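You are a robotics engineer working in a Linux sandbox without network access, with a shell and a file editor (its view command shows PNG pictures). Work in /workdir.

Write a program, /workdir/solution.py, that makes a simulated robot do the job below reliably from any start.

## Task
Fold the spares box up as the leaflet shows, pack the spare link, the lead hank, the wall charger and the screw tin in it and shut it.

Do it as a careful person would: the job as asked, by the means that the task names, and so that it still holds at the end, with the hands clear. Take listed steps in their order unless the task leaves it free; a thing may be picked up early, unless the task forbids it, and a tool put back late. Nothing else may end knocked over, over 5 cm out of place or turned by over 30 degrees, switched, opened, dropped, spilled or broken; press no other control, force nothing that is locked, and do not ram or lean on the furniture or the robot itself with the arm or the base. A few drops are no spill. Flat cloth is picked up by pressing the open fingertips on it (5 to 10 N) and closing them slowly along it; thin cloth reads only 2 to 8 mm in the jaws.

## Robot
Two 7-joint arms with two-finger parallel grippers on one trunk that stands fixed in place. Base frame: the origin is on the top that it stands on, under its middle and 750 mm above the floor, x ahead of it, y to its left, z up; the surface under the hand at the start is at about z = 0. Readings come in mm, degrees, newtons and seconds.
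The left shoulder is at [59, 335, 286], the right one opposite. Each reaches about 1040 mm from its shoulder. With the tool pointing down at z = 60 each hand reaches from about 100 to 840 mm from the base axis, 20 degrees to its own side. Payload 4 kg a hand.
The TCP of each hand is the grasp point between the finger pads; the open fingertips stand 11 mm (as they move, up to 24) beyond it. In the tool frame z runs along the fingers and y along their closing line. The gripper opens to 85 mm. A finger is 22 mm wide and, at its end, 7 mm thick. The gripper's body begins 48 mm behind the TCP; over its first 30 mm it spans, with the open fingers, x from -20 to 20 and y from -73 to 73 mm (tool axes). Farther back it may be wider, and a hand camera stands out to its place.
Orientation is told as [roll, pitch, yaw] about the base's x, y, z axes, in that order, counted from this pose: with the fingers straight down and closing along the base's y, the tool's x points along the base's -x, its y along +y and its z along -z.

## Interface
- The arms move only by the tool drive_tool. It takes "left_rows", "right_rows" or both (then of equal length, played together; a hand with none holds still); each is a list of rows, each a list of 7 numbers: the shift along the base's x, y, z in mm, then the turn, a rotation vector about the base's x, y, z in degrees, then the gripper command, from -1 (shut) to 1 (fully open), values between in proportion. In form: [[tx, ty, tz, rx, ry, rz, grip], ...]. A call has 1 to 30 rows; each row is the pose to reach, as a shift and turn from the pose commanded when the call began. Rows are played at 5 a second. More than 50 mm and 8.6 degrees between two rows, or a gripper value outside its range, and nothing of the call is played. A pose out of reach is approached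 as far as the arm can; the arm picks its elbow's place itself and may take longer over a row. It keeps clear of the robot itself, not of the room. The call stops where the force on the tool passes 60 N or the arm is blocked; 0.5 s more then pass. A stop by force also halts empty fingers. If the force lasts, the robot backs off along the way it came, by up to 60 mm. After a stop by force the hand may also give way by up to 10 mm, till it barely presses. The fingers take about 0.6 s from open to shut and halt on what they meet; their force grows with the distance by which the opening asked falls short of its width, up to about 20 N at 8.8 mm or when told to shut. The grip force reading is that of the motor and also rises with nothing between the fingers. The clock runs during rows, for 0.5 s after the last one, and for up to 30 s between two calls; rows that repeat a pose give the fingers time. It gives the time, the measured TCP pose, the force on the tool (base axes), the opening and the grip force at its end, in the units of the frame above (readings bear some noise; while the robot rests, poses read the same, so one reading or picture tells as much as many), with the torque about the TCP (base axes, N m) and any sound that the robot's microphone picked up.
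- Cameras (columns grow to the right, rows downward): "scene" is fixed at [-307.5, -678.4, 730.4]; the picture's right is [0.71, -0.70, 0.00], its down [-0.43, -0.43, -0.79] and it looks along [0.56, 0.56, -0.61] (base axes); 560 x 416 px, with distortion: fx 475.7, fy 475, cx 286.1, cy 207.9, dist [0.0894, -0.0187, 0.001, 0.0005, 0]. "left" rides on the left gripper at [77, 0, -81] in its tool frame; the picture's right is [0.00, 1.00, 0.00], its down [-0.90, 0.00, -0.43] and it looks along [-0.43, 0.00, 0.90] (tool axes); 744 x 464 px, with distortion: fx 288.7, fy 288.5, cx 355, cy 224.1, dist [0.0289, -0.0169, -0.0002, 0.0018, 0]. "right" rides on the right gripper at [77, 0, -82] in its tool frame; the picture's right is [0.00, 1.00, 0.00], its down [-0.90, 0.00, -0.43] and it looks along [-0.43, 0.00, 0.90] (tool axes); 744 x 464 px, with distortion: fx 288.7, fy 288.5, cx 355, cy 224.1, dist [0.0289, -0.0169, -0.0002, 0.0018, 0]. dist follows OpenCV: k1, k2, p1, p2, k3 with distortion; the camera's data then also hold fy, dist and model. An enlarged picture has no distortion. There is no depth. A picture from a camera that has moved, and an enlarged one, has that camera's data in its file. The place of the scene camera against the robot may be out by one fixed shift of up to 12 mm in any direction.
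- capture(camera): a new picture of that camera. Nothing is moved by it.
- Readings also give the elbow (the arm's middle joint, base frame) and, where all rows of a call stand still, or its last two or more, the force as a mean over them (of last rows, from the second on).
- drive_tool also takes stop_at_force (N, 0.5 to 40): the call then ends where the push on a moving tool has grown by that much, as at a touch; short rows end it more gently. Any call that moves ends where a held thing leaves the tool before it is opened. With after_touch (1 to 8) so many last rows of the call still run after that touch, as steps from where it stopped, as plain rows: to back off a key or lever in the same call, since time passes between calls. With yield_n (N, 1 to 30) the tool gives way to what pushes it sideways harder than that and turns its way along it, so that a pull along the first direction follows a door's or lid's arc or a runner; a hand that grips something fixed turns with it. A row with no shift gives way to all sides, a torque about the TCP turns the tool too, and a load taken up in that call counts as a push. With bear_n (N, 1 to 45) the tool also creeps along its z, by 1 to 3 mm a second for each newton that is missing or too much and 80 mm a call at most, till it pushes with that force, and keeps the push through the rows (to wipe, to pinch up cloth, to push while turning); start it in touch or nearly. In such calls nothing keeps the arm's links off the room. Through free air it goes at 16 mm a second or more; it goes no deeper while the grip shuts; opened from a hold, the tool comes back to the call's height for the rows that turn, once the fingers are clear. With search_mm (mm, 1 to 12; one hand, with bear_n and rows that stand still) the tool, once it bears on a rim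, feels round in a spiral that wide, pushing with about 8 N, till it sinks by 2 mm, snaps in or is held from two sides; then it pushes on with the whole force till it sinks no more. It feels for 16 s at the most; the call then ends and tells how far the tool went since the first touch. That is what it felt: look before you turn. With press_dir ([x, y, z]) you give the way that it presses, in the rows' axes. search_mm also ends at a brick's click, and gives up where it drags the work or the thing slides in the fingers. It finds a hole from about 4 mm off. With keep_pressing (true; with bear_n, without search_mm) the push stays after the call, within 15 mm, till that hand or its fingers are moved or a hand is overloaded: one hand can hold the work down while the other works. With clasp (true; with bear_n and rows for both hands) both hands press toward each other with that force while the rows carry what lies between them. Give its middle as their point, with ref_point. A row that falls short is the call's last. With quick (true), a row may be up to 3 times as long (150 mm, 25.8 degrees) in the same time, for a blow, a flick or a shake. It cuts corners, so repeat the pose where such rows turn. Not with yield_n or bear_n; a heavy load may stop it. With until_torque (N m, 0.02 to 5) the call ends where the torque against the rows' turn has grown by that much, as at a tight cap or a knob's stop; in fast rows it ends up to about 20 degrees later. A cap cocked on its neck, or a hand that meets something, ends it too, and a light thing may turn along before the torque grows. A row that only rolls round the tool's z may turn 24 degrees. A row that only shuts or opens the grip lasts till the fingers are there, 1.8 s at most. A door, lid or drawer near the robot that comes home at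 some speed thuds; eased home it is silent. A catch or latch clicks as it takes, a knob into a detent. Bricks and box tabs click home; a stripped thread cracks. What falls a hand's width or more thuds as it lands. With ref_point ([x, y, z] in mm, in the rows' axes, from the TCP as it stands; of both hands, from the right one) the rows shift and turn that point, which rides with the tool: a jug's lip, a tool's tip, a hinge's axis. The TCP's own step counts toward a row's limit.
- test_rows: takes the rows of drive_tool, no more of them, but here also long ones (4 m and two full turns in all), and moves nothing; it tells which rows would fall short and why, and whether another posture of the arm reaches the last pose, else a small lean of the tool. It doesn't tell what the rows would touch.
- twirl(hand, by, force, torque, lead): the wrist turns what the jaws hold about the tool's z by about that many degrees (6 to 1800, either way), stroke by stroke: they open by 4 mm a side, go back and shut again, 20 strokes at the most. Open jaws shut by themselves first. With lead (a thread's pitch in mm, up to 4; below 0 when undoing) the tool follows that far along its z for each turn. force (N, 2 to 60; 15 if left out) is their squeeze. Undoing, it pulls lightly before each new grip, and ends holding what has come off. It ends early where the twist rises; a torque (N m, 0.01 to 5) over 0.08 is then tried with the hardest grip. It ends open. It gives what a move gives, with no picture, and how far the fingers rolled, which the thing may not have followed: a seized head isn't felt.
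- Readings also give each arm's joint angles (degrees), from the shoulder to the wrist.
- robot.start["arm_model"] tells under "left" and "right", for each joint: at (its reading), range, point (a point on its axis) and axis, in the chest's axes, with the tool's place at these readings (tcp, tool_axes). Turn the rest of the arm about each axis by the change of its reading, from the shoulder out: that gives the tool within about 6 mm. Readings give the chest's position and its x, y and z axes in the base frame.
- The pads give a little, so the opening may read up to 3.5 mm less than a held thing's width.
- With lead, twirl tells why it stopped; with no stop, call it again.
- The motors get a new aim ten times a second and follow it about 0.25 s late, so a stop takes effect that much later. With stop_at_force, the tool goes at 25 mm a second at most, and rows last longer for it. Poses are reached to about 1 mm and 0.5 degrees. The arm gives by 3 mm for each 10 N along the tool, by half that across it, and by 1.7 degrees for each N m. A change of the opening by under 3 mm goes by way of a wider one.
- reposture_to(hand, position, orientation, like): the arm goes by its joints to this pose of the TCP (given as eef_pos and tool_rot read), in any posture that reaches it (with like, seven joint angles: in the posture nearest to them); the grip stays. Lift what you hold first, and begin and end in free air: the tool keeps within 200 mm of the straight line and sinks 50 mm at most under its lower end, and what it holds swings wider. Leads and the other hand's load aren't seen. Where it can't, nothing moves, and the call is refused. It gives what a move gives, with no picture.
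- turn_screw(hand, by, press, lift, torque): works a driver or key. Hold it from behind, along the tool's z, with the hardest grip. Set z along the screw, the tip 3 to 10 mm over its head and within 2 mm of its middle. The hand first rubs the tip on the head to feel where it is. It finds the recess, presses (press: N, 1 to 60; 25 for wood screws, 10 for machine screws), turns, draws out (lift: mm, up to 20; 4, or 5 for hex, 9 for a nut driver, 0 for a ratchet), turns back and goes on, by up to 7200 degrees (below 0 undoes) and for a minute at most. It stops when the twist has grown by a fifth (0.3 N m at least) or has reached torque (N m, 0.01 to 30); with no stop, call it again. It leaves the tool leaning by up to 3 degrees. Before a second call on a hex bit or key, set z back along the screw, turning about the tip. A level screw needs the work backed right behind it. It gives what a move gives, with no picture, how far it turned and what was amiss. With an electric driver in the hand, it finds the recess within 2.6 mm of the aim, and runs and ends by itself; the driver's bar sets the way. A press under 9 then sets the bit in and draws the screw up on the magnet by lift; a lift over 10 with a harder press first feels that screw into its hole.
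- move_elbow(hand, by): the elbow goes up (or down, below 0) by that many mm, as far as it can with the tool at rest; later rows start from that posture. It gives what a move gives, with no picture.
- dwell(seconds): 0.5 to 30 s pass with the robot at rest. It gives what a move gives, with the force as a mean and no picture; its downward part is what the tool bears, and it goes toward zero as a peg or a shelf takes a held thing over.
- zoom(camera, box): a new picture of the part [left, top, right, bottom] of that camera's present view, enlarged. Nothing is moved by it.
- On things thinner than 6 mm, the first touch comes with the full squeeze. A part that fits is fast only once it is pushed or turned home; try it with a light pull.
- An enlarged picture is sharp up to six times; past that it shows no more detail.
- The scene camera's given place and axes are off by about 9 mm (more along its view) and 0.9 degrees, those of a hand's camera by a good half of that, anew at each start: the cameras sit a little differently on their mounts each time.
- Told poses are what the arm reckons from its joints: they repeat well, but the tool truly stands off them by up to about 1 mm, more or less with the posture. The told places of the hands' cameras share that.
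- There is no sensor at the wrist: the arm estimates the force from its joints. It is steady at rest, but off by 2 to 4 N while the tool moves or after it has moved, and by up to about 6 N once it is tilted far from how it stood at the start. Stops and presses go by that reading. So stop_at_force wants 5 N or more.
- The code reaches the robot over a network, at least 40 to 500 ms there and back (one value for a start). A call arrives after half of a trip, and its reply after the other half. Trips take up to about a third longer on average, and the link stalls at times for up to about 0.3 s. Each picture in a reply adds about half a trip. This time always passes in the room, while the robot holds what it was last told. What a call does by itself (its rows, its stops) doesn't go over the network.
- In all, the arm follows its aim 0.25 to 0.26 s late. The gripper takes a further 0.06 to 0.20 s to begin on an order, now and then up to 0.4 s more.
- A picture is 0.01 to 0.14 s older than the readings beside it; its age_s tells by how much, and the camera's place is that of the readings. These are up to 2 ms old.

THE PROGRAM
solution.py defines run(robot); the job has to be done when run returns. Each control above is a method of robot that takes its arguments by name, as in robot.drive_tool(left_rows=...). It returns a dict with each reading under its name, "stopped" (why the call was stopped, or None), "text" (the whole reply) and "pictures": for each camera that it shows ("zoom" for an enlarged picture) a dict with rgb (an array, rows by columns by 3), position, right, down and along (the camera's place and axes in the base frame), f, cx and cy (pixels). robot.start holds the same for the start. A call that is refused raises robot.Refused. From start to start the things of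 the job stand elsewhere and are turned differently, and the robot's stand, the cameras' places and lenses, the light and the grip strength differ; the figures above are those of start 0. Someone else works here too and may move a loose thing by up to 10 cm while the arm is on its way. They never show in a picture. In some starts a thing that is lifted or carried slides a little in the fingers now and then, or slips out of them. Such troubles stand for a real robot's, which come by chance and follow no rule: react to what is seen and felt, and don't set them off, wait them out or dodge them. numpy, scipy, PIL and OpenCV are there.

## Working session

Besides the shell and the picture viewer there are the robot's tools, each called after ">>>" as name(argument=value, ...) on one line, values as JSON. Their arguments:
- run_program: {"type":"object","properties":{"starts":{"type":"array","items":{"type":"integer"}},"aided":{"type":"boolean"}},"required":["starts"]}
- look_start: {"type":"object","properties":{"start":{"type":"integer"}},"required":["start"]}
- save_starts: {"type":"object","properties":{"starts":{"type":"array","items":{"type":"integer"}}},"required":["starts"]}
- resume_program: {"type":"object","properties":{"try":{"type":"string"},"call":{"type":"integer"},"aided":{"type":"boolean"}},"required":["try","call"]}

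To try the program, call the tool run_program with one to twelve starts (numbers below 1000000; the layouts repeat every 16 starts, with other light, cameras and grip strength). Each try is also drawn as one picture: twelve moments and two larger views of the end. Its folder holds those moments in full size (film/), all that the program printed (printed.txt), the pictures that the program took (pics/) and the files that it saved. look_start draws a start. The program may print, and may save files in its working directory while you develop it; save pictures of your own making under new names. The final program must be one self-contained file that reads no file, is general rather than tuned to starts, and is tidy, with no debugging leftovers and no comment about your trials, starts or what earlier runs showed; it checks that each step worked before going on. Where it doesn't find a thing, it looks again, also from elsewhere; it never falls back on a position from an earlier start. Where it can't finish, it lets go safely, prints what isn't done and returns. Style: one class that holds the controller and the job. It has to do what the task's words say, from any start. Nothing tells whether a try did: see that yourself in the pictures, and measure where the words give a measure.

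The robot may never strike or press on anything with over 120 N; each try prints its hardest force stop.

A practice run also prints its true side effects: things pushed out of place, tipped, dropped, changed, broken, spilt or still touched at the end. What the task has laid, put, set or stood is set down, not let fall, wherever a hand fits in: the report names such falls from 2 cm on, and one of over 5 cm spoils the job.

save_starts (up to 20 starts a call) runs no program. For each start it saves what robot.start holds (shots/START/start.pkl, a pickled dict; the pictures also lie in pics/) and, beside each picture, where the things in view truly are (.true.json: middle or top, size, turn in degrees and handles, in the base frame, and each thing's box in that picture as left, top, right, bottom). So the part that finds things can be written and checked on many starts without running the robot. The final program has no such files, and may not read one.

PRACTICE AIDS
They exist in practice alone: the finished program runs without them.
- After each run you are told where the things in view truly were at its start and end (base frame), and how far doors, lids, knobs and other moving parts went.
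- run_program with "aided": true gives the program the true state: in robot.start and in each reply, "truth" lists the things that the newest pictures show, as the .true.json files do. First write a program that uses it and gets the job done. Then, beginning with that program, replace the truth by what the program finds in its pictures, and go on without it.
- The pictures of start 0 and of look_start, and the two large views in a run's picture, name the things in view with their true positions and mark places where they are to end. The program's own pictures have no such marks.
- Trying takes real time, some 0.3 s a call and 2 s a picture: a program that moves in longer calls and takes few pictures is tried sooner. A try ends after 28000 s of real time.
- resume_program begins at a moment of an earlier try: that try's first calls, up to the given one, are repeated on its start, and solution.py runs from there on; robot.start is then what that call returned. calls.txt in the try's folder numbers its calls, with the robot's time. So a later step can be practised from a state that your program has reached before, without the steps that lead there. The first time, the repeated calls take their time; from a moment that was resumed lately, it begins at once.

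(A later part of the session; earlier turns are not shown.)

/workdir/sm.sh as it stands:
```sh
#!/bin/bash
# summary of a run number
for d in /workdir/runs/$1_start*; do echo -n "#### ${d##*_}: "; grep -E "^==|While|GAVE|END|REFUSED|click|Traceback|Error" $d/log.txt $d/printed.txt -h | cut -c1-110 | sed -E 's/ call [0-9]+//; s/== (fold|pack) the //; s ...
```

```bash
cd /workdir; ./sm.sh 067; for s in 0 3 4 6 10 14; do echo "#### $s"; grep -v swing runs/067_start$s/log.txt | awk '/== fold the lid call/{p=1} p' | cut -c1-170 | head -40; done
```

```text
#### start0: ......inner wall|front wall|CLICK|..lid flap|spare link|lead hank|wall charger|screw tin|back wall|lid|!stopped in row 3 (right hand): the force on the tool passed its limit at 69 N (t|GAVE UP could not fold the lid|END calls 420 1170.2 |

#### start1: ......inner wall|front wall|CLICK|..lid flap|spare link|lead hank|wall charger|screw tin|back wall|lid|!there is no room to work on the box.|GAVE UP could not fold the lid|END calls 430 1000.8 |

#### start10: ......inner wall|front wall|CLICK|..lid flap|spare link|lead hank|10 REFUSED reposture_to it found no way there; nothing moved|!the left hand has no free way.|8 REFUSED reposture_to it found no way there; nothing moved|!the left hand has no free way.|wall charger|screw tin|back wall|lid|!stopped in row 3 (right hand): the force on the tool passed its limit at 63 N (t|3 REFUSED reposture_to it found no way there; nothing moved|GAVE UP could not fold the lid|END calls 529 1442.3 |

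#### start14: ..!a finger has met something beside the wall charger.|....inner wall|front wall|CLICK|..lid flap|spare link|lead hank|wall charger|screw tin|back wall|lid|GAVE UP could not fold the lid|END calls 476 1286.6 |

#### start3: ......inner wall|front wall|CLICK|..lid flap|spare link|lead hank|wall charger|screw tin|back wall|lid|!stopped in row 3 (right hand): the force on the tool passed its limit at 65 N (t|3 REFUSED reposture_to it found no way there; nothing moved|GAVE UP could not fold the lid|END calls 442 1173.6 |

#### start4: ......inner wall|front wall|CLICK|..lid flap|spare link|lead hank|wall charger|screw tin|back wall|lid|GAVE UP could not fold the lid|END calls 463 1137.5 |

#### start6: ......inner wall|front wall|CLICK|..lid flap|spare link|lead hank|wall charger|screw tin|back wall|lid|GAVE UP could not fold the lid|END calls 469 1106.4 |

#### 0
== fold the lid call 391
  cast right start [240.4 -55.   41.7   0.    0.    0.    0. ] hold [-68.1  60.   65.1   0.    0.    0.    0. ] press None box [153.9  29.    3.6] cpu 0.1
1062 l p(-68,60,65) e(-0,0,7) F(-0,3,22) w0 g10   >> 
1064 l p(-68,60,65) e(0,0,10) F(0,4,32) w0 g10   >> 
1070 r p(241,-54,42) e(0,1,-0) F(-0,-1,-1) w0 g16   >> 
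1078 r p(10,-55,126) e(5,0,9) F(11,-7,24) w0 g11   >> BW=92 eRB=97 lid=46
1080 r p(8,-55,125) e(0,0,0) F(1,-2,2) w0 g17 stopped in row 3 (right hand): the force on the tool passed its limit   >> BW=97 eRB=100 box[149.9  26.2   0.7]
While trying to fold the lid: stopped in row 3 (right hand): the force on the tool passed its limit at 69 N (the readings are from after the stop); the commanded pose is 
time: 1079.9
left_eef_pos: [82.3, 84.6, 65.7]
left_tool_rot: [0.0, -0.5, 3.6]
left_wrist_force: [-0.8, 2.3, 4.9]
left_wrist_torque: [-0.11, 0.08, -0.29]
left_gripper_width: 0.0
left_grip_force: 10.3
left_joint angles: [83.6, 22.0, -2.0, 141.5, 4.4, 16.5, 86.8]
left_elbow: [83.0, 175.1, 676.1]
right_eef_pos: [165.5, -25.7, 125.0]
right_tool_rot: [0.1, -0.8, 3.3]
right_wrist_force: [1.2, -2.3, 1.8]
right_wrist_torque: [0.3, 0.14, 0.11]
right_gripper_width: 0.0
right_grip_force: 16.6
right_joint angles: [46.4, 21.6, -31.7, 124.1, 19.3, 38.6, 91.7]
right_elbow: [169.0, -225.0, 678.0]
right joints allow a turn about the tool's z of: [340.0, -150.0]
chest position: [-0.0, -0.1, 285.8]
chest axes: [[1.0, 0.0, 0.0], [0.0, 1.0, 0.0], [0.0, 0.0, 1.0]]
stops so far: 1, the hardest at 69 N
stopped in row 3 (right hand): the force on the tool passed its limit at 69 N (the readings are from after the stop); the commanded pose is now the measured one
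1082 l p(-68,60,139) e(0,-0,-1) F(-0,1,-1) w0 g16   >> BW=91
1083 r p(9,-55,156) e(0,0,1) F(1,-1,-1) w0 g16   >> BW=83 eRB=92 lid=33 box[131.1  25.1  -7. ]
  seen {'h1': 89.2, 'h2': 86.5, 'h3': 92.4, 'BW': 47.9, 'lid': 21.9, 'flap': 89.2, 'SL': 88.7, 'eLF': 89.5, 'eLB': 91.8, 'WL': 71.9, 'SR': 88.7, 'eRF': 89.6, 'eRB': 91.6,
GAVE UP could not fold the lid
after 5 {'lid': 21.9, 'back wall': 47.9, 'lid flap': 89.2, 'left lid wing': 71.9, 'right lid wing': 74.1} True
after 30 {'lid': 21.9, 'back wall': 47.9, 'lid flap': 89.2, 'left lid wing': 71.9, 'right lid wing': 74.1} True
after 30 {'lid': 21.9, 'back wall': 47.9, 'lid flap': 89.2, 'left lid wing': 71.9, 'right lid wing': 74.1} True
END calls 420 1170.2 {'front wall': 89.2, 'wall top': 86.5, 'inner wall': 92.4, 'back wall': 47.9, 'lid': 21.9, 'lid flap': 89.2, 'left side': 88.7, 'left front ear': 89.
#### 3
== fold the lid call 409
  cast right start [242.2 -35.   37.6 180.    0.    0.    0. ] hold [-70.6  76.   65.    0.   -6.    0.    0. ] press None box [123.7  25.    4.4] cpu 0.0
1058 l p(-71,76,64) e(-0,-0,6) F(-0,2,20) w0 g35   >> 
1059 l p(-71,76,64) e(-1,-0,11) F(-0,4,33) w0 g35   >> 
1072 r p(242,-35,37) e(-0,-0,-0) F(-1,1,1) w0 g36   >> 
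1079 r p(10,-36,125) e(4,-1,5) F(9,-3,13) w0 g34   >> BW=91 WL=72 eRB=95 lid=46
1080 r p(9,-37,122) e(0,0,0) F(-1,-1,1) w0 g36 stopped in row 3 (right hand): the force on the tool passed its limit   >> WL=70 WR=69 eRB=101 box[117.7  20.6   1.2]
While trying to fold the lid: stopped in row 3 (right hand): the force on the tool passed its limit at 65 N (the readings are from after the stop); the commanded pose is 
time: 1080.4
left_eef_pos: [46.6, 94.2, 64.5]
left_tool_rot: [-0.2, -6.4, 4.4]
left_wrist_force: [-0.8, 0.8, 4.5]
left_wrist_torque: [-0.24, -0.05, -0.06]
left_gripper_width: 0.0
left_grip_force: 34.6
left_joint angles: [102.3, 22.2, 1.5, 142.5, 19.0, 17.7, 56.5]
left_elbow: [31.0, 172.9, 674.9]
right_eef_pos: [134.7, -11.1, 121.6]
right_tool_rot: [0.2, 0.9, -175.9]
right_wrist_force: [-1.0, -0.6, 1.3]
right_wrist_torque: [-0.09, -0.21, 0.05]
right_gripper_width: 0.0
right_grip_force: 36.1
right_joint angles: [57.9, 21.6, -24.9, 123.3, 16.0, 38.1, -89.8]
right_elbow: [146.0, -203.9, 678.0]
right joints allow a turn about the tool's z of: [160.0, -330.0]
chest position: [-0.0, -0.1, 285.9]
chest axes: [[1.0, 0.0, 0.0], [0.0, 1.0, 0.0], [0.0, 0.0, 1.0]]
stops so far: 1, the hardest at 65 N
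stopped in row 3 (right hand): the force on the tool passed its limit at 65 N (the readings are from after the stop); the commanded pose is now the measured one
1082 l p(-71,76,139) e(-0,1,-1) F(1,0,-0) w0 g36   >> 
1083 r p(9,-36,153) e(1,0,1) F(-1,-0,-1) w0 g36   >> eRB=90 lid=36
REFUSED reposture_to it found no way there; nothing moved
REFUSED reposture_to it found no way there; nothing moved
REFUSED reposture_to it found no way there; nothing moved
  seen {'h1': 89.2, 'h2': 87.7, 'h3': 91.2, 'BW': 47.6, 'lid': 22.2, 'flap': 69.9, 'SL': 88.7, 'eLF': 89.5, 'eLB': 89.9, 'WL': 69.4, 'SR': 88.7, 'eRF': 89.5, 'eRB': 89.8,
GAVE UP could not fold the lid
after 5 {'lid': 22.2, 'back wall': 47.6, 'lid flap': 69.9, 'left lid wing': 69.4, 'right lid wing': 68.6} True
after 30 {'lid': 22.2, 'back wall': 47.6, 'lid flap': 69.9, 'left lid wing': 69.4, 'right lid wing': 68.6} True
after 30 {'lid': 22.2, 'back wall': 47.6, 'lid flap': 69.9, 'left lid wing': 69.4, 'right lid wing': 68.6} True
#### 4
== fold the lid call 427
  cast right start [240.3 -35.   41.4   0.    0.    0.    0. ] hold [-70.6  76.   65.    0.   -6.    0.    0. ] press None box [151.7  24.    4.5] cpu 0.0
1033 l p(-71,76,64) e(-0,0,6) F(-0,2,18) w0 g22   >> 
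1034 l p(-71,76,64) e(-0,0,11) F(1,3,34) w0 g24   >> 
1039 r p(241,-35,41) e(1,0,-1) F(0,-1,2) w0 g26   >> 
1046 r p(9,-35,124) e(1,0,1) F(3,-1,6) w0 g23   >> BW=91 lid=48
1048 r p(8,-35,118) e(10,0,19) F(19,-13,50) w0 g23   >> WL=54 WR=54 eRB=114 h2=84 h3=95 lid=50
1049 r p(-6,-34,91) e(-0,1,2) F(2,-1,7) w0 g23   >> BW=93 WL=13 WR=13 flap=96 lid=70
1051 r p(-10,-35,81) e(0,0,2) F(2,-1,5) w0 g23   >> WL=2 WR=2 eRB=110 lid=78
1053 r p(-13,-34,70) e(2,1,5) F(6,-4,15) w0 g23   >> WL=-11 WR=-11 eRB=107 flap=93 lid=85
1054 r p(-13,-35,69) e(3,0,11) F(6,-7,32) w0 g24   >> 
1057 r p(-16,-35,90) e(-0,-0,0) F(0,-1,-0) w0 g23   >> BW=84 WL=6 WR=6 eRB=90 flap=89 lid=80
1058 r p(-16,-35,140) e(-0,0,0) F(-0,-3,1) w0 g23   >> BW=74 WL=9 WR=9 flap=70 lid=67
1064 l p(-70,76,140) e(0,0,-0) F(-0,1,-2) w0 g27   >> BW=52 lid=48 box[151.2  22.4   4.1]
  seen {'h1': 89.2, 'h2': 83.0, 'h3': 95.8, 'BW': 51.7, 'lid': 48.1, 'flap': 70.1, 'SL': 88.5, 'eLF': 89.5, 'eLB': 90.5, 'WL': 9.5, 'SR': 88.5, 'eRF': 89.5, 'eRB': 90.4, 
GAVE UP could not fold the lid
after 5 {'lid': 48.1, 'back wall': 51.7, 'lid flap': 70.1, 'left lid wing': 9.5, 'right lid wing': 8.9} True
after 30 {'lid': 48.1, 'back wall': 51.7, 'lid flap': 70.1, 'left lid wing': 9.5, 'right lid wing': 8.9} True
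after 30 {'lid': 48.1, 'back wall': 51.7, 'lid flap': 70.1, 'left lid wing': 9.5, 'right lid wing': 8.9} True
END calls 463 1137.5 {'front wall': 89.2, 'wall top': 83.0, 'inner wall': 95.8, 'back wall': 51.7, 'lid': 48.1, 'lid flap': 70.1, 'left side': 88.5, 'left front ear': 89.
#### 6
== fold the lid call 433
  cast right start [241.6 -55.   38.9   0.    0.    0.    0. ] hold [-68.1  60.   65.1   0.    0.    0.    0. ] press None box [152.3  27.3   3.9] cpu 0.1
1006 l p(-68,60,65) e(0,-0,7) F(-1,4,21) w0 g16   >> 
1008 l p(-67,60,64) e(1,-0,11) F(1,5,33) w0 g16   >> 
1012 r p(242,-55,39) e(0,-0,-0) F(0,-2,2) w0 g21   >> 
1019 r p(7,-55,122) e(2,0,3) F(3,-2,7) w0 g16   >> BW=91 eRB=93 lid=50
1020 r p(3,-55,117) e(5,0,18) F(8,-11,48) w0 g16   >> WL=28 WR=28 eRB=110 flap=96 lid=62
1022 r p(-7,-55,90) e(-1,0,1) F(-1,-0,5) w0 g16   >> WL=12 WR=12 flap=101 lid=72
1023 r p(-9,-55,81) e(1,0,2) F(2,-2,7) w0 g16   >> WL=2 WR=2 eRB=107 lid=78
1024 r p(-11,-55,73) e(4,0,8) F(8,-6,21) w0 g16   >> WL=-8 WR=-8 eRB=94 flap=99 h2=89 h3=90 lid=84
1026 r p(-14,-54,65) e(1,1,7) F(3,-2,18) w0 g16   >> BW=89 WL=-18 WR=-18 eRB=90 flap=91 lid=90
1028 r p(-15,-55,90) e(0,-0,0) F(1,-2,0) w0 g21   >> 
1030 r p(-15,-55,140) e(0,0,-0) F(-1,-2,-1) w0 g21   >> 
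1035 l p(-67,61,140) e(-0,0,-0) F(-1,1,-1) w0 g21   >> BW=50 WL=-0 lid=50
  seen {'h1': 89.2, 'h2': 89.6, 'h3': 89.4, 'BW': 49.6, 'lid': 50.5, 'flap': 90.8, 'SL': 88.9, 'eLF': 89.5, 'eLB': 90.0, 'SR': 88.9, 'eRF': 89.5, 'eRB': 90.2}
GAVE UP could not fold the lid
after 5 {'lid': 50.5, 'back wall': 49.6, 'lid flap': 90.8, 'left lid wing': -0.3, 'right lid wing': -0.6} True
after 30 {'lid': 50.5, 'back wall': 49.6, 'lid flap': 90.8, 'left lid wing': -0.3, 'right lid wing': -0.6} True
after 30 {'lid': 50.5, 'back wall': 49.6, 'lid flap': 90.8, 'left lid wing': -0.3, 'right lid wing': -0.6} True
END calls 469 1106.4 {'front wall': 89.2, 'wall top': 89.6, 'inner wall': 89.4, 'back wall': 49.6, 'lid': 50.5, 'lid flap': 90.8, 'left side': 88.9, 'left front ear': 89.
#### 10
== fold the lid call 496
  cast right start [241.7 -35.   38.7 180.    0.    0.    0. ] hold [-70.6  76.   65.    0.   -6.    0.    0. ] press None box [124.4  24.4   3.9] cpu 0.0
1324 l p(-71,76,64) e(-0,0,6) F(3,2,20) w0 g24   >> 
1325 l p(-71,76,64) e(-0,0,10) F(1,3,33) w0 g24   >> 
1338 r p(241,-35,39) e(-0,0,-0) F(-1,-0,0) w0 g27   >> 
1345 r p(10,-35,125) e(4,0,5) F(9,-4,15) w0 g24   >> BW=91 eRB=95 lid=46
1347 r p(9,-36,122) e(0,0,0) F(0,-1,2) w0 g27 stopped in row 3 (right hand): the force on the tool passed its limit   >> WL=80 eRB=103 box[118.4  19.6   0.3]
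While trying to fold the lid: stopped in row 3 (right hand): the force on the tool passed its limit at 63 N (the readings are from after the stop); the commanded pose is 
time: 1347.1
left_eef_pos: [47.6, 94.3, 64.4]
left_tool_rot: [-0.3, -6.3, 3.7]
left_wrist_force: [-1.2, 1.9, 5.9]
left_wrist_torque: [-0.19, -0.09, 0.09]
left_gripper_width: 0.0
left_grip_force: 24.0
left_joint angles: [98.0, 22.3, -3.5, 142.7, 24.8, 18.0, 51.3]
left_elbow: [43.0, 172.1, 675.1]
right_eef_pos: [134.9, -11.2, 121.7]
right_tool_rot: [0.2, 0.9, -176.6]
right_wrist_force: [0.3, -0.5, 2.2]
right_wrist_torque: [0.02, -0.19, -0.08]
right_gripper_width: 0.0
right_grip_force: 27.3
right_joint angles: [57.8, 21.6, -25.0, 123.3, 16.1, 38.1, -90.7]
right_elbow: [145.9, -203.9, 677.9]
right joints allow a turn about the tool's z of: [160.0, -330.0]
chest position: [-0.0, -0.0, 285.9]
chest axes: [[1.0, 0.0, 0.0], [0.0, 1.0, 0.0], [0.0, 0.0, 1.0]]
stops so far: 1, the hardest at 63 N
stopped in row 3 (right hand): the force on the tool passed its limit at 63 N (the readings are from after the stop); the commanded pose is now the measured one
1349 l p(-71,76,139) e(0,1,-1) F(-0,0,-0) w0 g26   >> eRB=99
1350 r p(8,-36,152) e(-1,-0,0) F(-1,1,2) w0 g27   >> eRB=90 lid=36
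REFUSED reposture_to it found no way there; nothing moved
REFUSED reposture_to it found no way there; nothing moved
REFUSED reposture_to it found no way there; nothing moved
  seen {'h1': 89.2, 'h2': 88.5, 'h3': 90.4, 'BW': 47.8, 'lid': 22.5, 'flap': 71.8, 'SL': 88.8, 'eLF': 89.5, 'eLB': 90.1, 'WL': 79.7, 'SR': 88.9, 'eRF': 89.5, 'eRB': 90.1,
GAVE UP could not fold the lid
after 5 {'lid': 22.5, 'back wall': 47.8, 'lid flap': 71.8, 'left lid wing': 79.7, 'right lid wing': 82.8} True
after 30 {'lid': 22.5, 'back wall': 47.8, 'lid flap': 71.8, 'left lid wing': 79.7, 'right lid wing': 82.8} True
after 30 {'lid': 22.5, 'back wall': 47.8, 'lid flap': 71.8, 'left lid wing': 79.7, 'right lid wing': 82.8} True
#### 14
== fold the lid call 440
  cast right start [241.6 -35.   38.8 180.    0.    0.    0. ] hold [-70.6  76.   65.    0.   -6.    0.    0. ] press None box [123.9  23.3   4.1] cpu 0.0
1167 l p(-71,77,64) e(-0,1,6) F(-1,2,17) w0 g12   >> 
1168 l p(-71,77,64) e(-0,1,12) F(-1,4,33) w0 g12   >> 
1181 r p(242,-35,39) e(0,0,-0) F(-0,-0,-1) w0 g17   >> 
1188 r p(7,-35,120) e(2,-0,1) F(4,0,3) w0 g12   >> BW=91 lid=51
1189 r p(4,-37,109) e(7,-2,10) F(14,-9,25) w0 g12   >> BW=86 flap=34 lid=69 box[119.4  19.2   1.6]
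1191 r p(1,-37,103) e(7,-2,15) F(14,-11,36) w0 g12   >> flap=9 lid=72
1192 r p(-11,-35,79) e(-0,-0,-0) F(-1,1,1) w0 g16   >> BW=91 flap=20 lid=81 box[132.1  11.  -12.8]
1194 r p(-15,-34,67) e(1,1,2) F(-1,0,5) w0 g12   >> flap=-12 lid=89
1196 r p(-15,-35,66) e(1,0,8) F(-1,-2,20) w0 g12   >> flap=-26
1198 r p(-15,-35,90) e(0,-0,0) F(1,0,-1) w0 g17   >> BW=86 flap=-5 lid=79
1199 r p(-16,-35,140) e(-0,-0,0) F(-1,-1,0) w0 g16   >> BW=76 flap=-3 lid=68
1214 l p(-71,76,140) e(-0,0,-0) F(-1,0,-1) w0 g18   >> BW=51 lid=50
  seen {'h1': 89.2, 'h2': 87.0, 'h3': 91.9, 'BW': 50.8, 'lid': 50.5, 'flap': -2.6, 'SL': 90.0, 'eLF': 89.5, 'eLB': 88.8, 'WL': 90.3, 'SR': 89.8, 'eRF': 89.4, 'eRB': 88.3,
GAVE UP could not fold the lid
after 5 {'lid': 50.5, 'back wall': 50.8, 'lid flap': -2.6, 'left lid wing': 90.3, 'right lid wing': 90.4} True
after 30 {'lid': 50.5, 'back wall': 50.8, 'lid flap': -2.6, 'left lid wing': 90.3, 'right lid wing': 90.4} True
after 30 {'lid': 50.5, 'back wall': 50.8, 'lid flap': -2.6, 'left lid wing': 90.3, 'right lid wing': 90.4} True
END calls 476 1286.6 {'front wall': 89.2, 'wall top': 87.0, 'inner wall': 91.9, 'back wall': 50.8, 'lid': 50.5, 'lid flap': -2.6, 'left side': 90.0, 'left front ear': 89.
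```

```bash
cd /workdir; sed -n '428,438p' runs/067_start6/calls.txt | cut -c1-150; cat src/t5.py src/t9.py; cat fake.py; grep -v swing runs/067_start1/log.txt | awk '/== fold the back wall/{p=1} p' | cut -c1-170 | head -20
```

```text
428 981.9 s drive_tool
429 991.0 s reposture_to
430 992.2 s drive_tool
431 1000.0 s reposture_to
432 1000.1 s zoom
433 1000.4 s zoom
434 1004.2 s reposture_to
435 1004.4 s capture
436 1006.5 s drive_tool
437 1006.7 s capture
438 1007.6 s drive_tool
def run(robot):
    c=Aided(robot); c.verbose=False; c.take(); c.box=None
    for h in HANDS:
        if c.aim[h][2]<330: c.go(h,[changed(c.aim[h],z=330)])
    c.go_home()
    import re
    def first_short(h,poses):
        r=robot.test_rows(**{h+'_rows':c.rows(h,np.array(poses))}); m=re.search(r'fall short: row (\d+)',r['text'])
        return (int(m.group(1))-1 if m else None), r['text'][-130:]
    for yaw in (270,90,0,180):
        c.travel('left',np.array([200,40,140,yaw,0,0,60.]))
        for y in (0,40,63):
            for z in (21,40):
                P=[np.array([x,y,z,yaw,0,0,60.]) for x in [200,*range(176,60,-4)][:30]]
                k,t=first_short('left',P)
                if k is not None: print(yaw,y,z,'x',P[k][0],'my room',c.room('left',P[k]),c.free_room(hand_balls(P[k])),t)
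                else: print(yaw,y,z,'free; my room',c.free_room(hand_balls(P[-1])))
    c.travel('left',np.array([200,60,45,270,0,0,10.]))
    for yaw in (0,-90,-180,-270):
        c.travel('right',np.array([230,-150,140,yaw,0,0,0.]))
        for z in (65,140):
          for lean in (0,-7):
            P=[np.array([230,y,z,yaw,0,lean,0.]) for y in range(-130,20,5)]
            for p in P: p[0]=200
            k,t=first_short('right',P)
            if k is not None: print('pair',yaw,z,lean,'y',P[k][1],'my gap',gaps(hand_balls(P[k]),c.arm_balls('left')),'room',c.room('right',P[k]),t)
def run(robot):
    c=Aided(robot); c.resume((0,0)); c.leaflet=np.array([368,-372,3.]); c.wall_x=490
    c.box=np.array([230.6,29.4,-1.4]); c.look_down(); wanted=c.stage(222)
    c.clear_table=lambda *a: False
    try: c.perform(c.roll_work(0),wanted)
    finally: c.unsure={'front wall'}; c.snap((-40,0,20),100)
    c.see_box()
    print('calls',c.calls)
    if c.angles['front wall']>85:
        c.fold_lid(); c.snap((40,0,20),160)
import sys,json,glob,pickle,time,builtins,traceback
sys.path.insert(0,'/workdir')
import solution as S
from solution import *
print=builtins.print
S.print=builtins.print
from dev.arm import fk,track,LIM
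POSE=json.load(open('/workdir/dev/true_pose.json'))
def layout(n):
    T={}
    for f in glob.glob(f'/workdir/shots/{n}/pics/*.true.json'):
        d=json.load(open(f)); d=d if isinstance(d,list) else d.get('things',d)
        for t in d: T[t['name']]=t
    th={k:np.array([*T[k]['centre'][:2],T[k]['yaw']],float) for k in THINGS if k in T}
    guess={0:('screw tin',(130,-215,0)),4:('screw tin',(150,-230,0)),7:('screw tin',(150,-220,0)),11:('screw tin',(200,-215,0)),14:('spare link',(200,-220,170))}
    if n in guess: th[guess[n][0]]=np.array(guess[n][1],float)
    if n==4: th['wall charger']=np.array([40,-200,-80.])
    t=T.get('box leaflet'); lf=np.array([*t['centre'][:2],t['yaw']+90.]) if t else np.array([-200,400,0.])
    return np.array(POSE[str(n)]),th,lf
def elbow(hand,pose):
    s=np.array([59,335*SIGN[hand],286.]); w=wrists(pose); d=np.linalg.norm(w-s); e=(w-s)/d
    a=(421**2-315**2+d*d)/(2*d); h=np.sqrt(max(421**2-a*a,0)); up=np.array([0,0.3*SIGN[hand],1.]); up-=up@e*e
    return s+a*e+h*up/np.linalg.norm(up)
def links(hand,q):
    pt=fk(hand,q)[3]; return np.vstack([np.linspace(pt[1],pt[3],10),np.linspace(pt[3],pt[5],9)[1:]])
class R:
    Refused=KeyError
    def reposture_to(s,hand,position,orientation,like):
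        c=s.c; q=track(hand,like,[c.target]*2)[-1][0]; q0=np.array(c.state[hand+'_joint angles']); c.nset+=1; c.calls+=1
        path=np.array([fk(hand,q0+(q-q0)*t)[0] for t in np.linspace(0,1,12)]); a,b=path[0],path[-1]
        t=np.clip((path-a)@(b-a)/max((b-a)@(b-a),1),0,1); dev=np.linalg.norm(path-a-t[:,None]*(b-a),axis=1).max(); sink=min(a[2],b[2])-path[:,2].min()
        o=links(OTHER[hand],c.state[OTHER[hand]+'_joint angles']); arms=min(np.linalg.norm(links(hand,q0+(q-q0)*t)[:,None]-o,axis=2).min() for t in np.linspace(0,1,8))
        for k,v in (('dev',-dev),('sink',-sink),('arms',arms),('lim',np.minimum(q-LIM[:,0],LIM[:,1]-q)[[0,1,2,4,5,6]].min())):
            if v<c.worst.get(k,(1e9,))[0]: c.worst[k]=(round(v),c.stepname,hand,c.aim[hand].round(),c.target.round(),q0.round(),q.round())
        c.state[hand+'_joint angles']=q; c.state[hand+'_elbow']=links(hand,q)[9]; c.state['stopped']=None; return c.state
    def __init__(s,n): s.start=pickle.load(open(f'/workdir/shots/{n}/start.pkl','rb'))
EFFECT={'side':82,'lid wing':72,'lid flap':76,'back ear':90,'front ear':88,'inner wall':80,'back wall':19}
class Fake(BoxJob):
    def __init__(s,n,verbose=True):
        super().__init__(R(n)); s.state=dict(s.state); s.box,s.things,s.leaflet=layout(n); s.rows_n=0; s.calls=0; s.v=verbose; s.ev=[]; s.width=3; s.robot.c=s; s.worst={}; s.stepname=''; s.nset=0
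        if abs(wrap(s.box[2]))<90: s.wall_x=490
        else: s.edge_x=337
    def say(s,*a):
        if s.v: print('   ',*a)
    def measured(s,hand): return s.aim[hand].copy() if hasattr(s,'box') else super().measured(hand)
    def go(s,hand,poses,step=35.,carrying=False,**o):
        p=in_steps(s.aim[hand],poses,step); s.rows_n+=len(p); s.calls+=(len(p)+19)//20; s.aim[hand]=p[-1]
        tr=track(hand,s.state[hand+'_joint angles'],p); q=tr[-1][0]; s.state[hand+'_joint angles']=q
        o=links(OTHER[hand],s.state[OTHER[hand]+'_joint angles'])
        for (qq,err),pose in zip(tr,p):
            L=links(hand,qq); m=np.minimum(qq-LIM[:,0],LIM[:,1]-qq); m[3]+=10
            for k,v in (('err',-err),('lim',m.min()),('post',np.hypot(L[:,0],L[:,1]).min()),('arms',np.linalg.norm(L[:,None]-o,axis=2).min()),('elbow z',L[9,2]),('j2',qq[1])):
                if v<s.worst.get(k,(1e9,))[0]: s.worst[k]=(round(v),s.stepname,hand,pose.round(),qq.round())
        s.state[hand+'_elbow']=links(hand,q)[9]; s.state[hand+'_gripper_width']=max(p[-1,6],s.width); s.heard+=' click click'
        return False
    def travel(s,hand,goal):
        try: super().travel(hand,goal)
        except Trouble:
            s.say('NO WAY',hand,s.aim[hand],goal,'other',s.aim[OTHER[hand]],s.room(hand,goal)); raise
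    def swing(s,hand,pose): s.target=pose; return super().swing(hand,pose)
    def survey(s):
        s.go_home()
    def see_box(s): s.go_home()
    def check_box(s,h): pass
    def see_things(s): pass
    def see_thing(s,name,hand): s.width=THINGS[name][0][1]
    def move_box(s,goal,*a):
        s.width=3; s.say('move',s.box,'->',goal); b=s.box.copy(); super().move_box(goal,*a)
        if not np.allclose(b,s.box): s.ev.append('move')
    def press_tabs(s,*a): s.state[a[0]+'_gripper_width']=9; super().press_tabs(*a)
    def drag_box(s,goal): s.ev.append('drag'); super().drag_box(goal)
    def plan_carry(s,name,goals):
        t=time.time(); s.stepname=name; p=super().plan_carry(name,goals); s.ev.append(name.split()[1])
        s.say('carry',name,s.things[name],len(goals),p and (p[0],p[1][0],p[1][-1]),'%.1fs'%(time.time()-t)); return p
    def set_up(s,work,wanted):
        t=time.time(); c=super().set_up(work,wanted); s.say('cast',c[0],c[1][0][0],c[2],c[3],'%.1fs'%(time.time()-t)); return c
    def fold(s,name,least,work,wanted):
        s.say('==',name); s.stepname=name
        if name=='front wall':
            for k in SIDES: s.move_box(s.box,[k])
            s.width=9
        s.perform(work(0),wanted)
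        for k,v in EFFECT.items():
            if name.endswith(k): s.angles[name]=v
        if name.endswith('side'):
            for e in ('front','back'): s.angles[name.replace('side',e+' ear')]=-43
        if name=='front wall': s.angles.update({'front wall':89,'wall top':86,'inner wall':93,'left side':89,'right side':89,'left front ear':89,'right front ear':89})
        if name in('inner wall','front wall'): s.box=s.box+[*spin([7,0],s.box[2]),0]
        if name=='lid flap': s.box=s.box+[-5,0,0]
    def until(s,what,done,act,tries=4):
        for k in range(3):
            act(0)
            if done(): return
        raise Trouble(what)
if __name__=='__main__':
    ns=[int(a) for a in sys.argv[1:] if a.isdigit()]
    for n in ns:
        c=Fake(n,'v' in sys.argv); t=time.time()
        try: c.do(); r='ok'
        except Trouble as e: r='TROUBLE %s'%e
        print(n,r,'calls',c.calls,'rows',c.rows_n,'cpu %.0f'%(time.time()-t),c.box,c.ev,'settles',c.nset,flush=True)
        for k,v in c.worst.items():
            if v[0]<dict(err=-1,lim=5,post=50,arms=112,dev=-180,sink=-30,j2=-15).get(k,450): print('      ',k,*v,flush=True)
== fold the back wall call 399
  cast left start [228.6 -30.   66.1  90.   -0.   -0.   30. ] hold [-64.6 -86.7  64.2 180.    0.  -16.    0. ] press None box [154.4  87.4   3.8] cpu 0.9
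 876 r p(-64,-87,64) e(0,-0,7) F(-0,-4,20) w0 g32   >> 
 877 r p(-64,-87,64) e(1,-0,11) F(1,-6,32) w0 g32   >> 
 886 l p(229,-30,66) e(-0,-0,-0) F(2,0,2) w30 g0   >> 
 888 l p(227,-30,37) e(-1,0,1) F(-0,2,4) w3 g35   >> flap=90
 892 l p(105,-29,179) e(2,1,3) F(5,2,7) w3 g34   >> BW=56 flap=56 lid=15
 894 l p(196,-30,104) e(-1,-0,-0) F(-2,0,-1) w3 g35   >> BW=25 flap=90 lid=2
 895 l p(184,-30,130) e(-0,0,-0) F(1,-0,-0) w36 g0   >> BW=22 flap=62
 897 l p(184,-30,140) e(-0,0,-0) F(1,1,0) w0 g31   >>  box[154.7  89.    3.3]
 908 r p(-64,-88,140) e(1,-1,-0) F(1,-1,1) w0 g32   >> 
  seen {'h1': 89.2, 'h2': 90.8, 'h3': 88.1, 'BW': 21.8, 'flap': 62.4, 'SL': 89.5, 'eLF': 89.5, 'eLB': 89.0, 'WL': 90.2, 'SR': 89.4, 'eRF': 89.5, 'eRB': 88.5, 'WR': 90.2}
== fold the lid call 422
While trying to fold the lid: there is no room to work on the box.
time: 919.0
left_eef_pos: [209.7, 189.9, 329.9]
left_tool_rot: [-0.1, 12.1, -0.1]
left_wrist_force: [2.4, 1.9, 1.7]
left_wrist_torque: [-0.04, 0.18, -0.21]
left_gripper_width: 0.0
```

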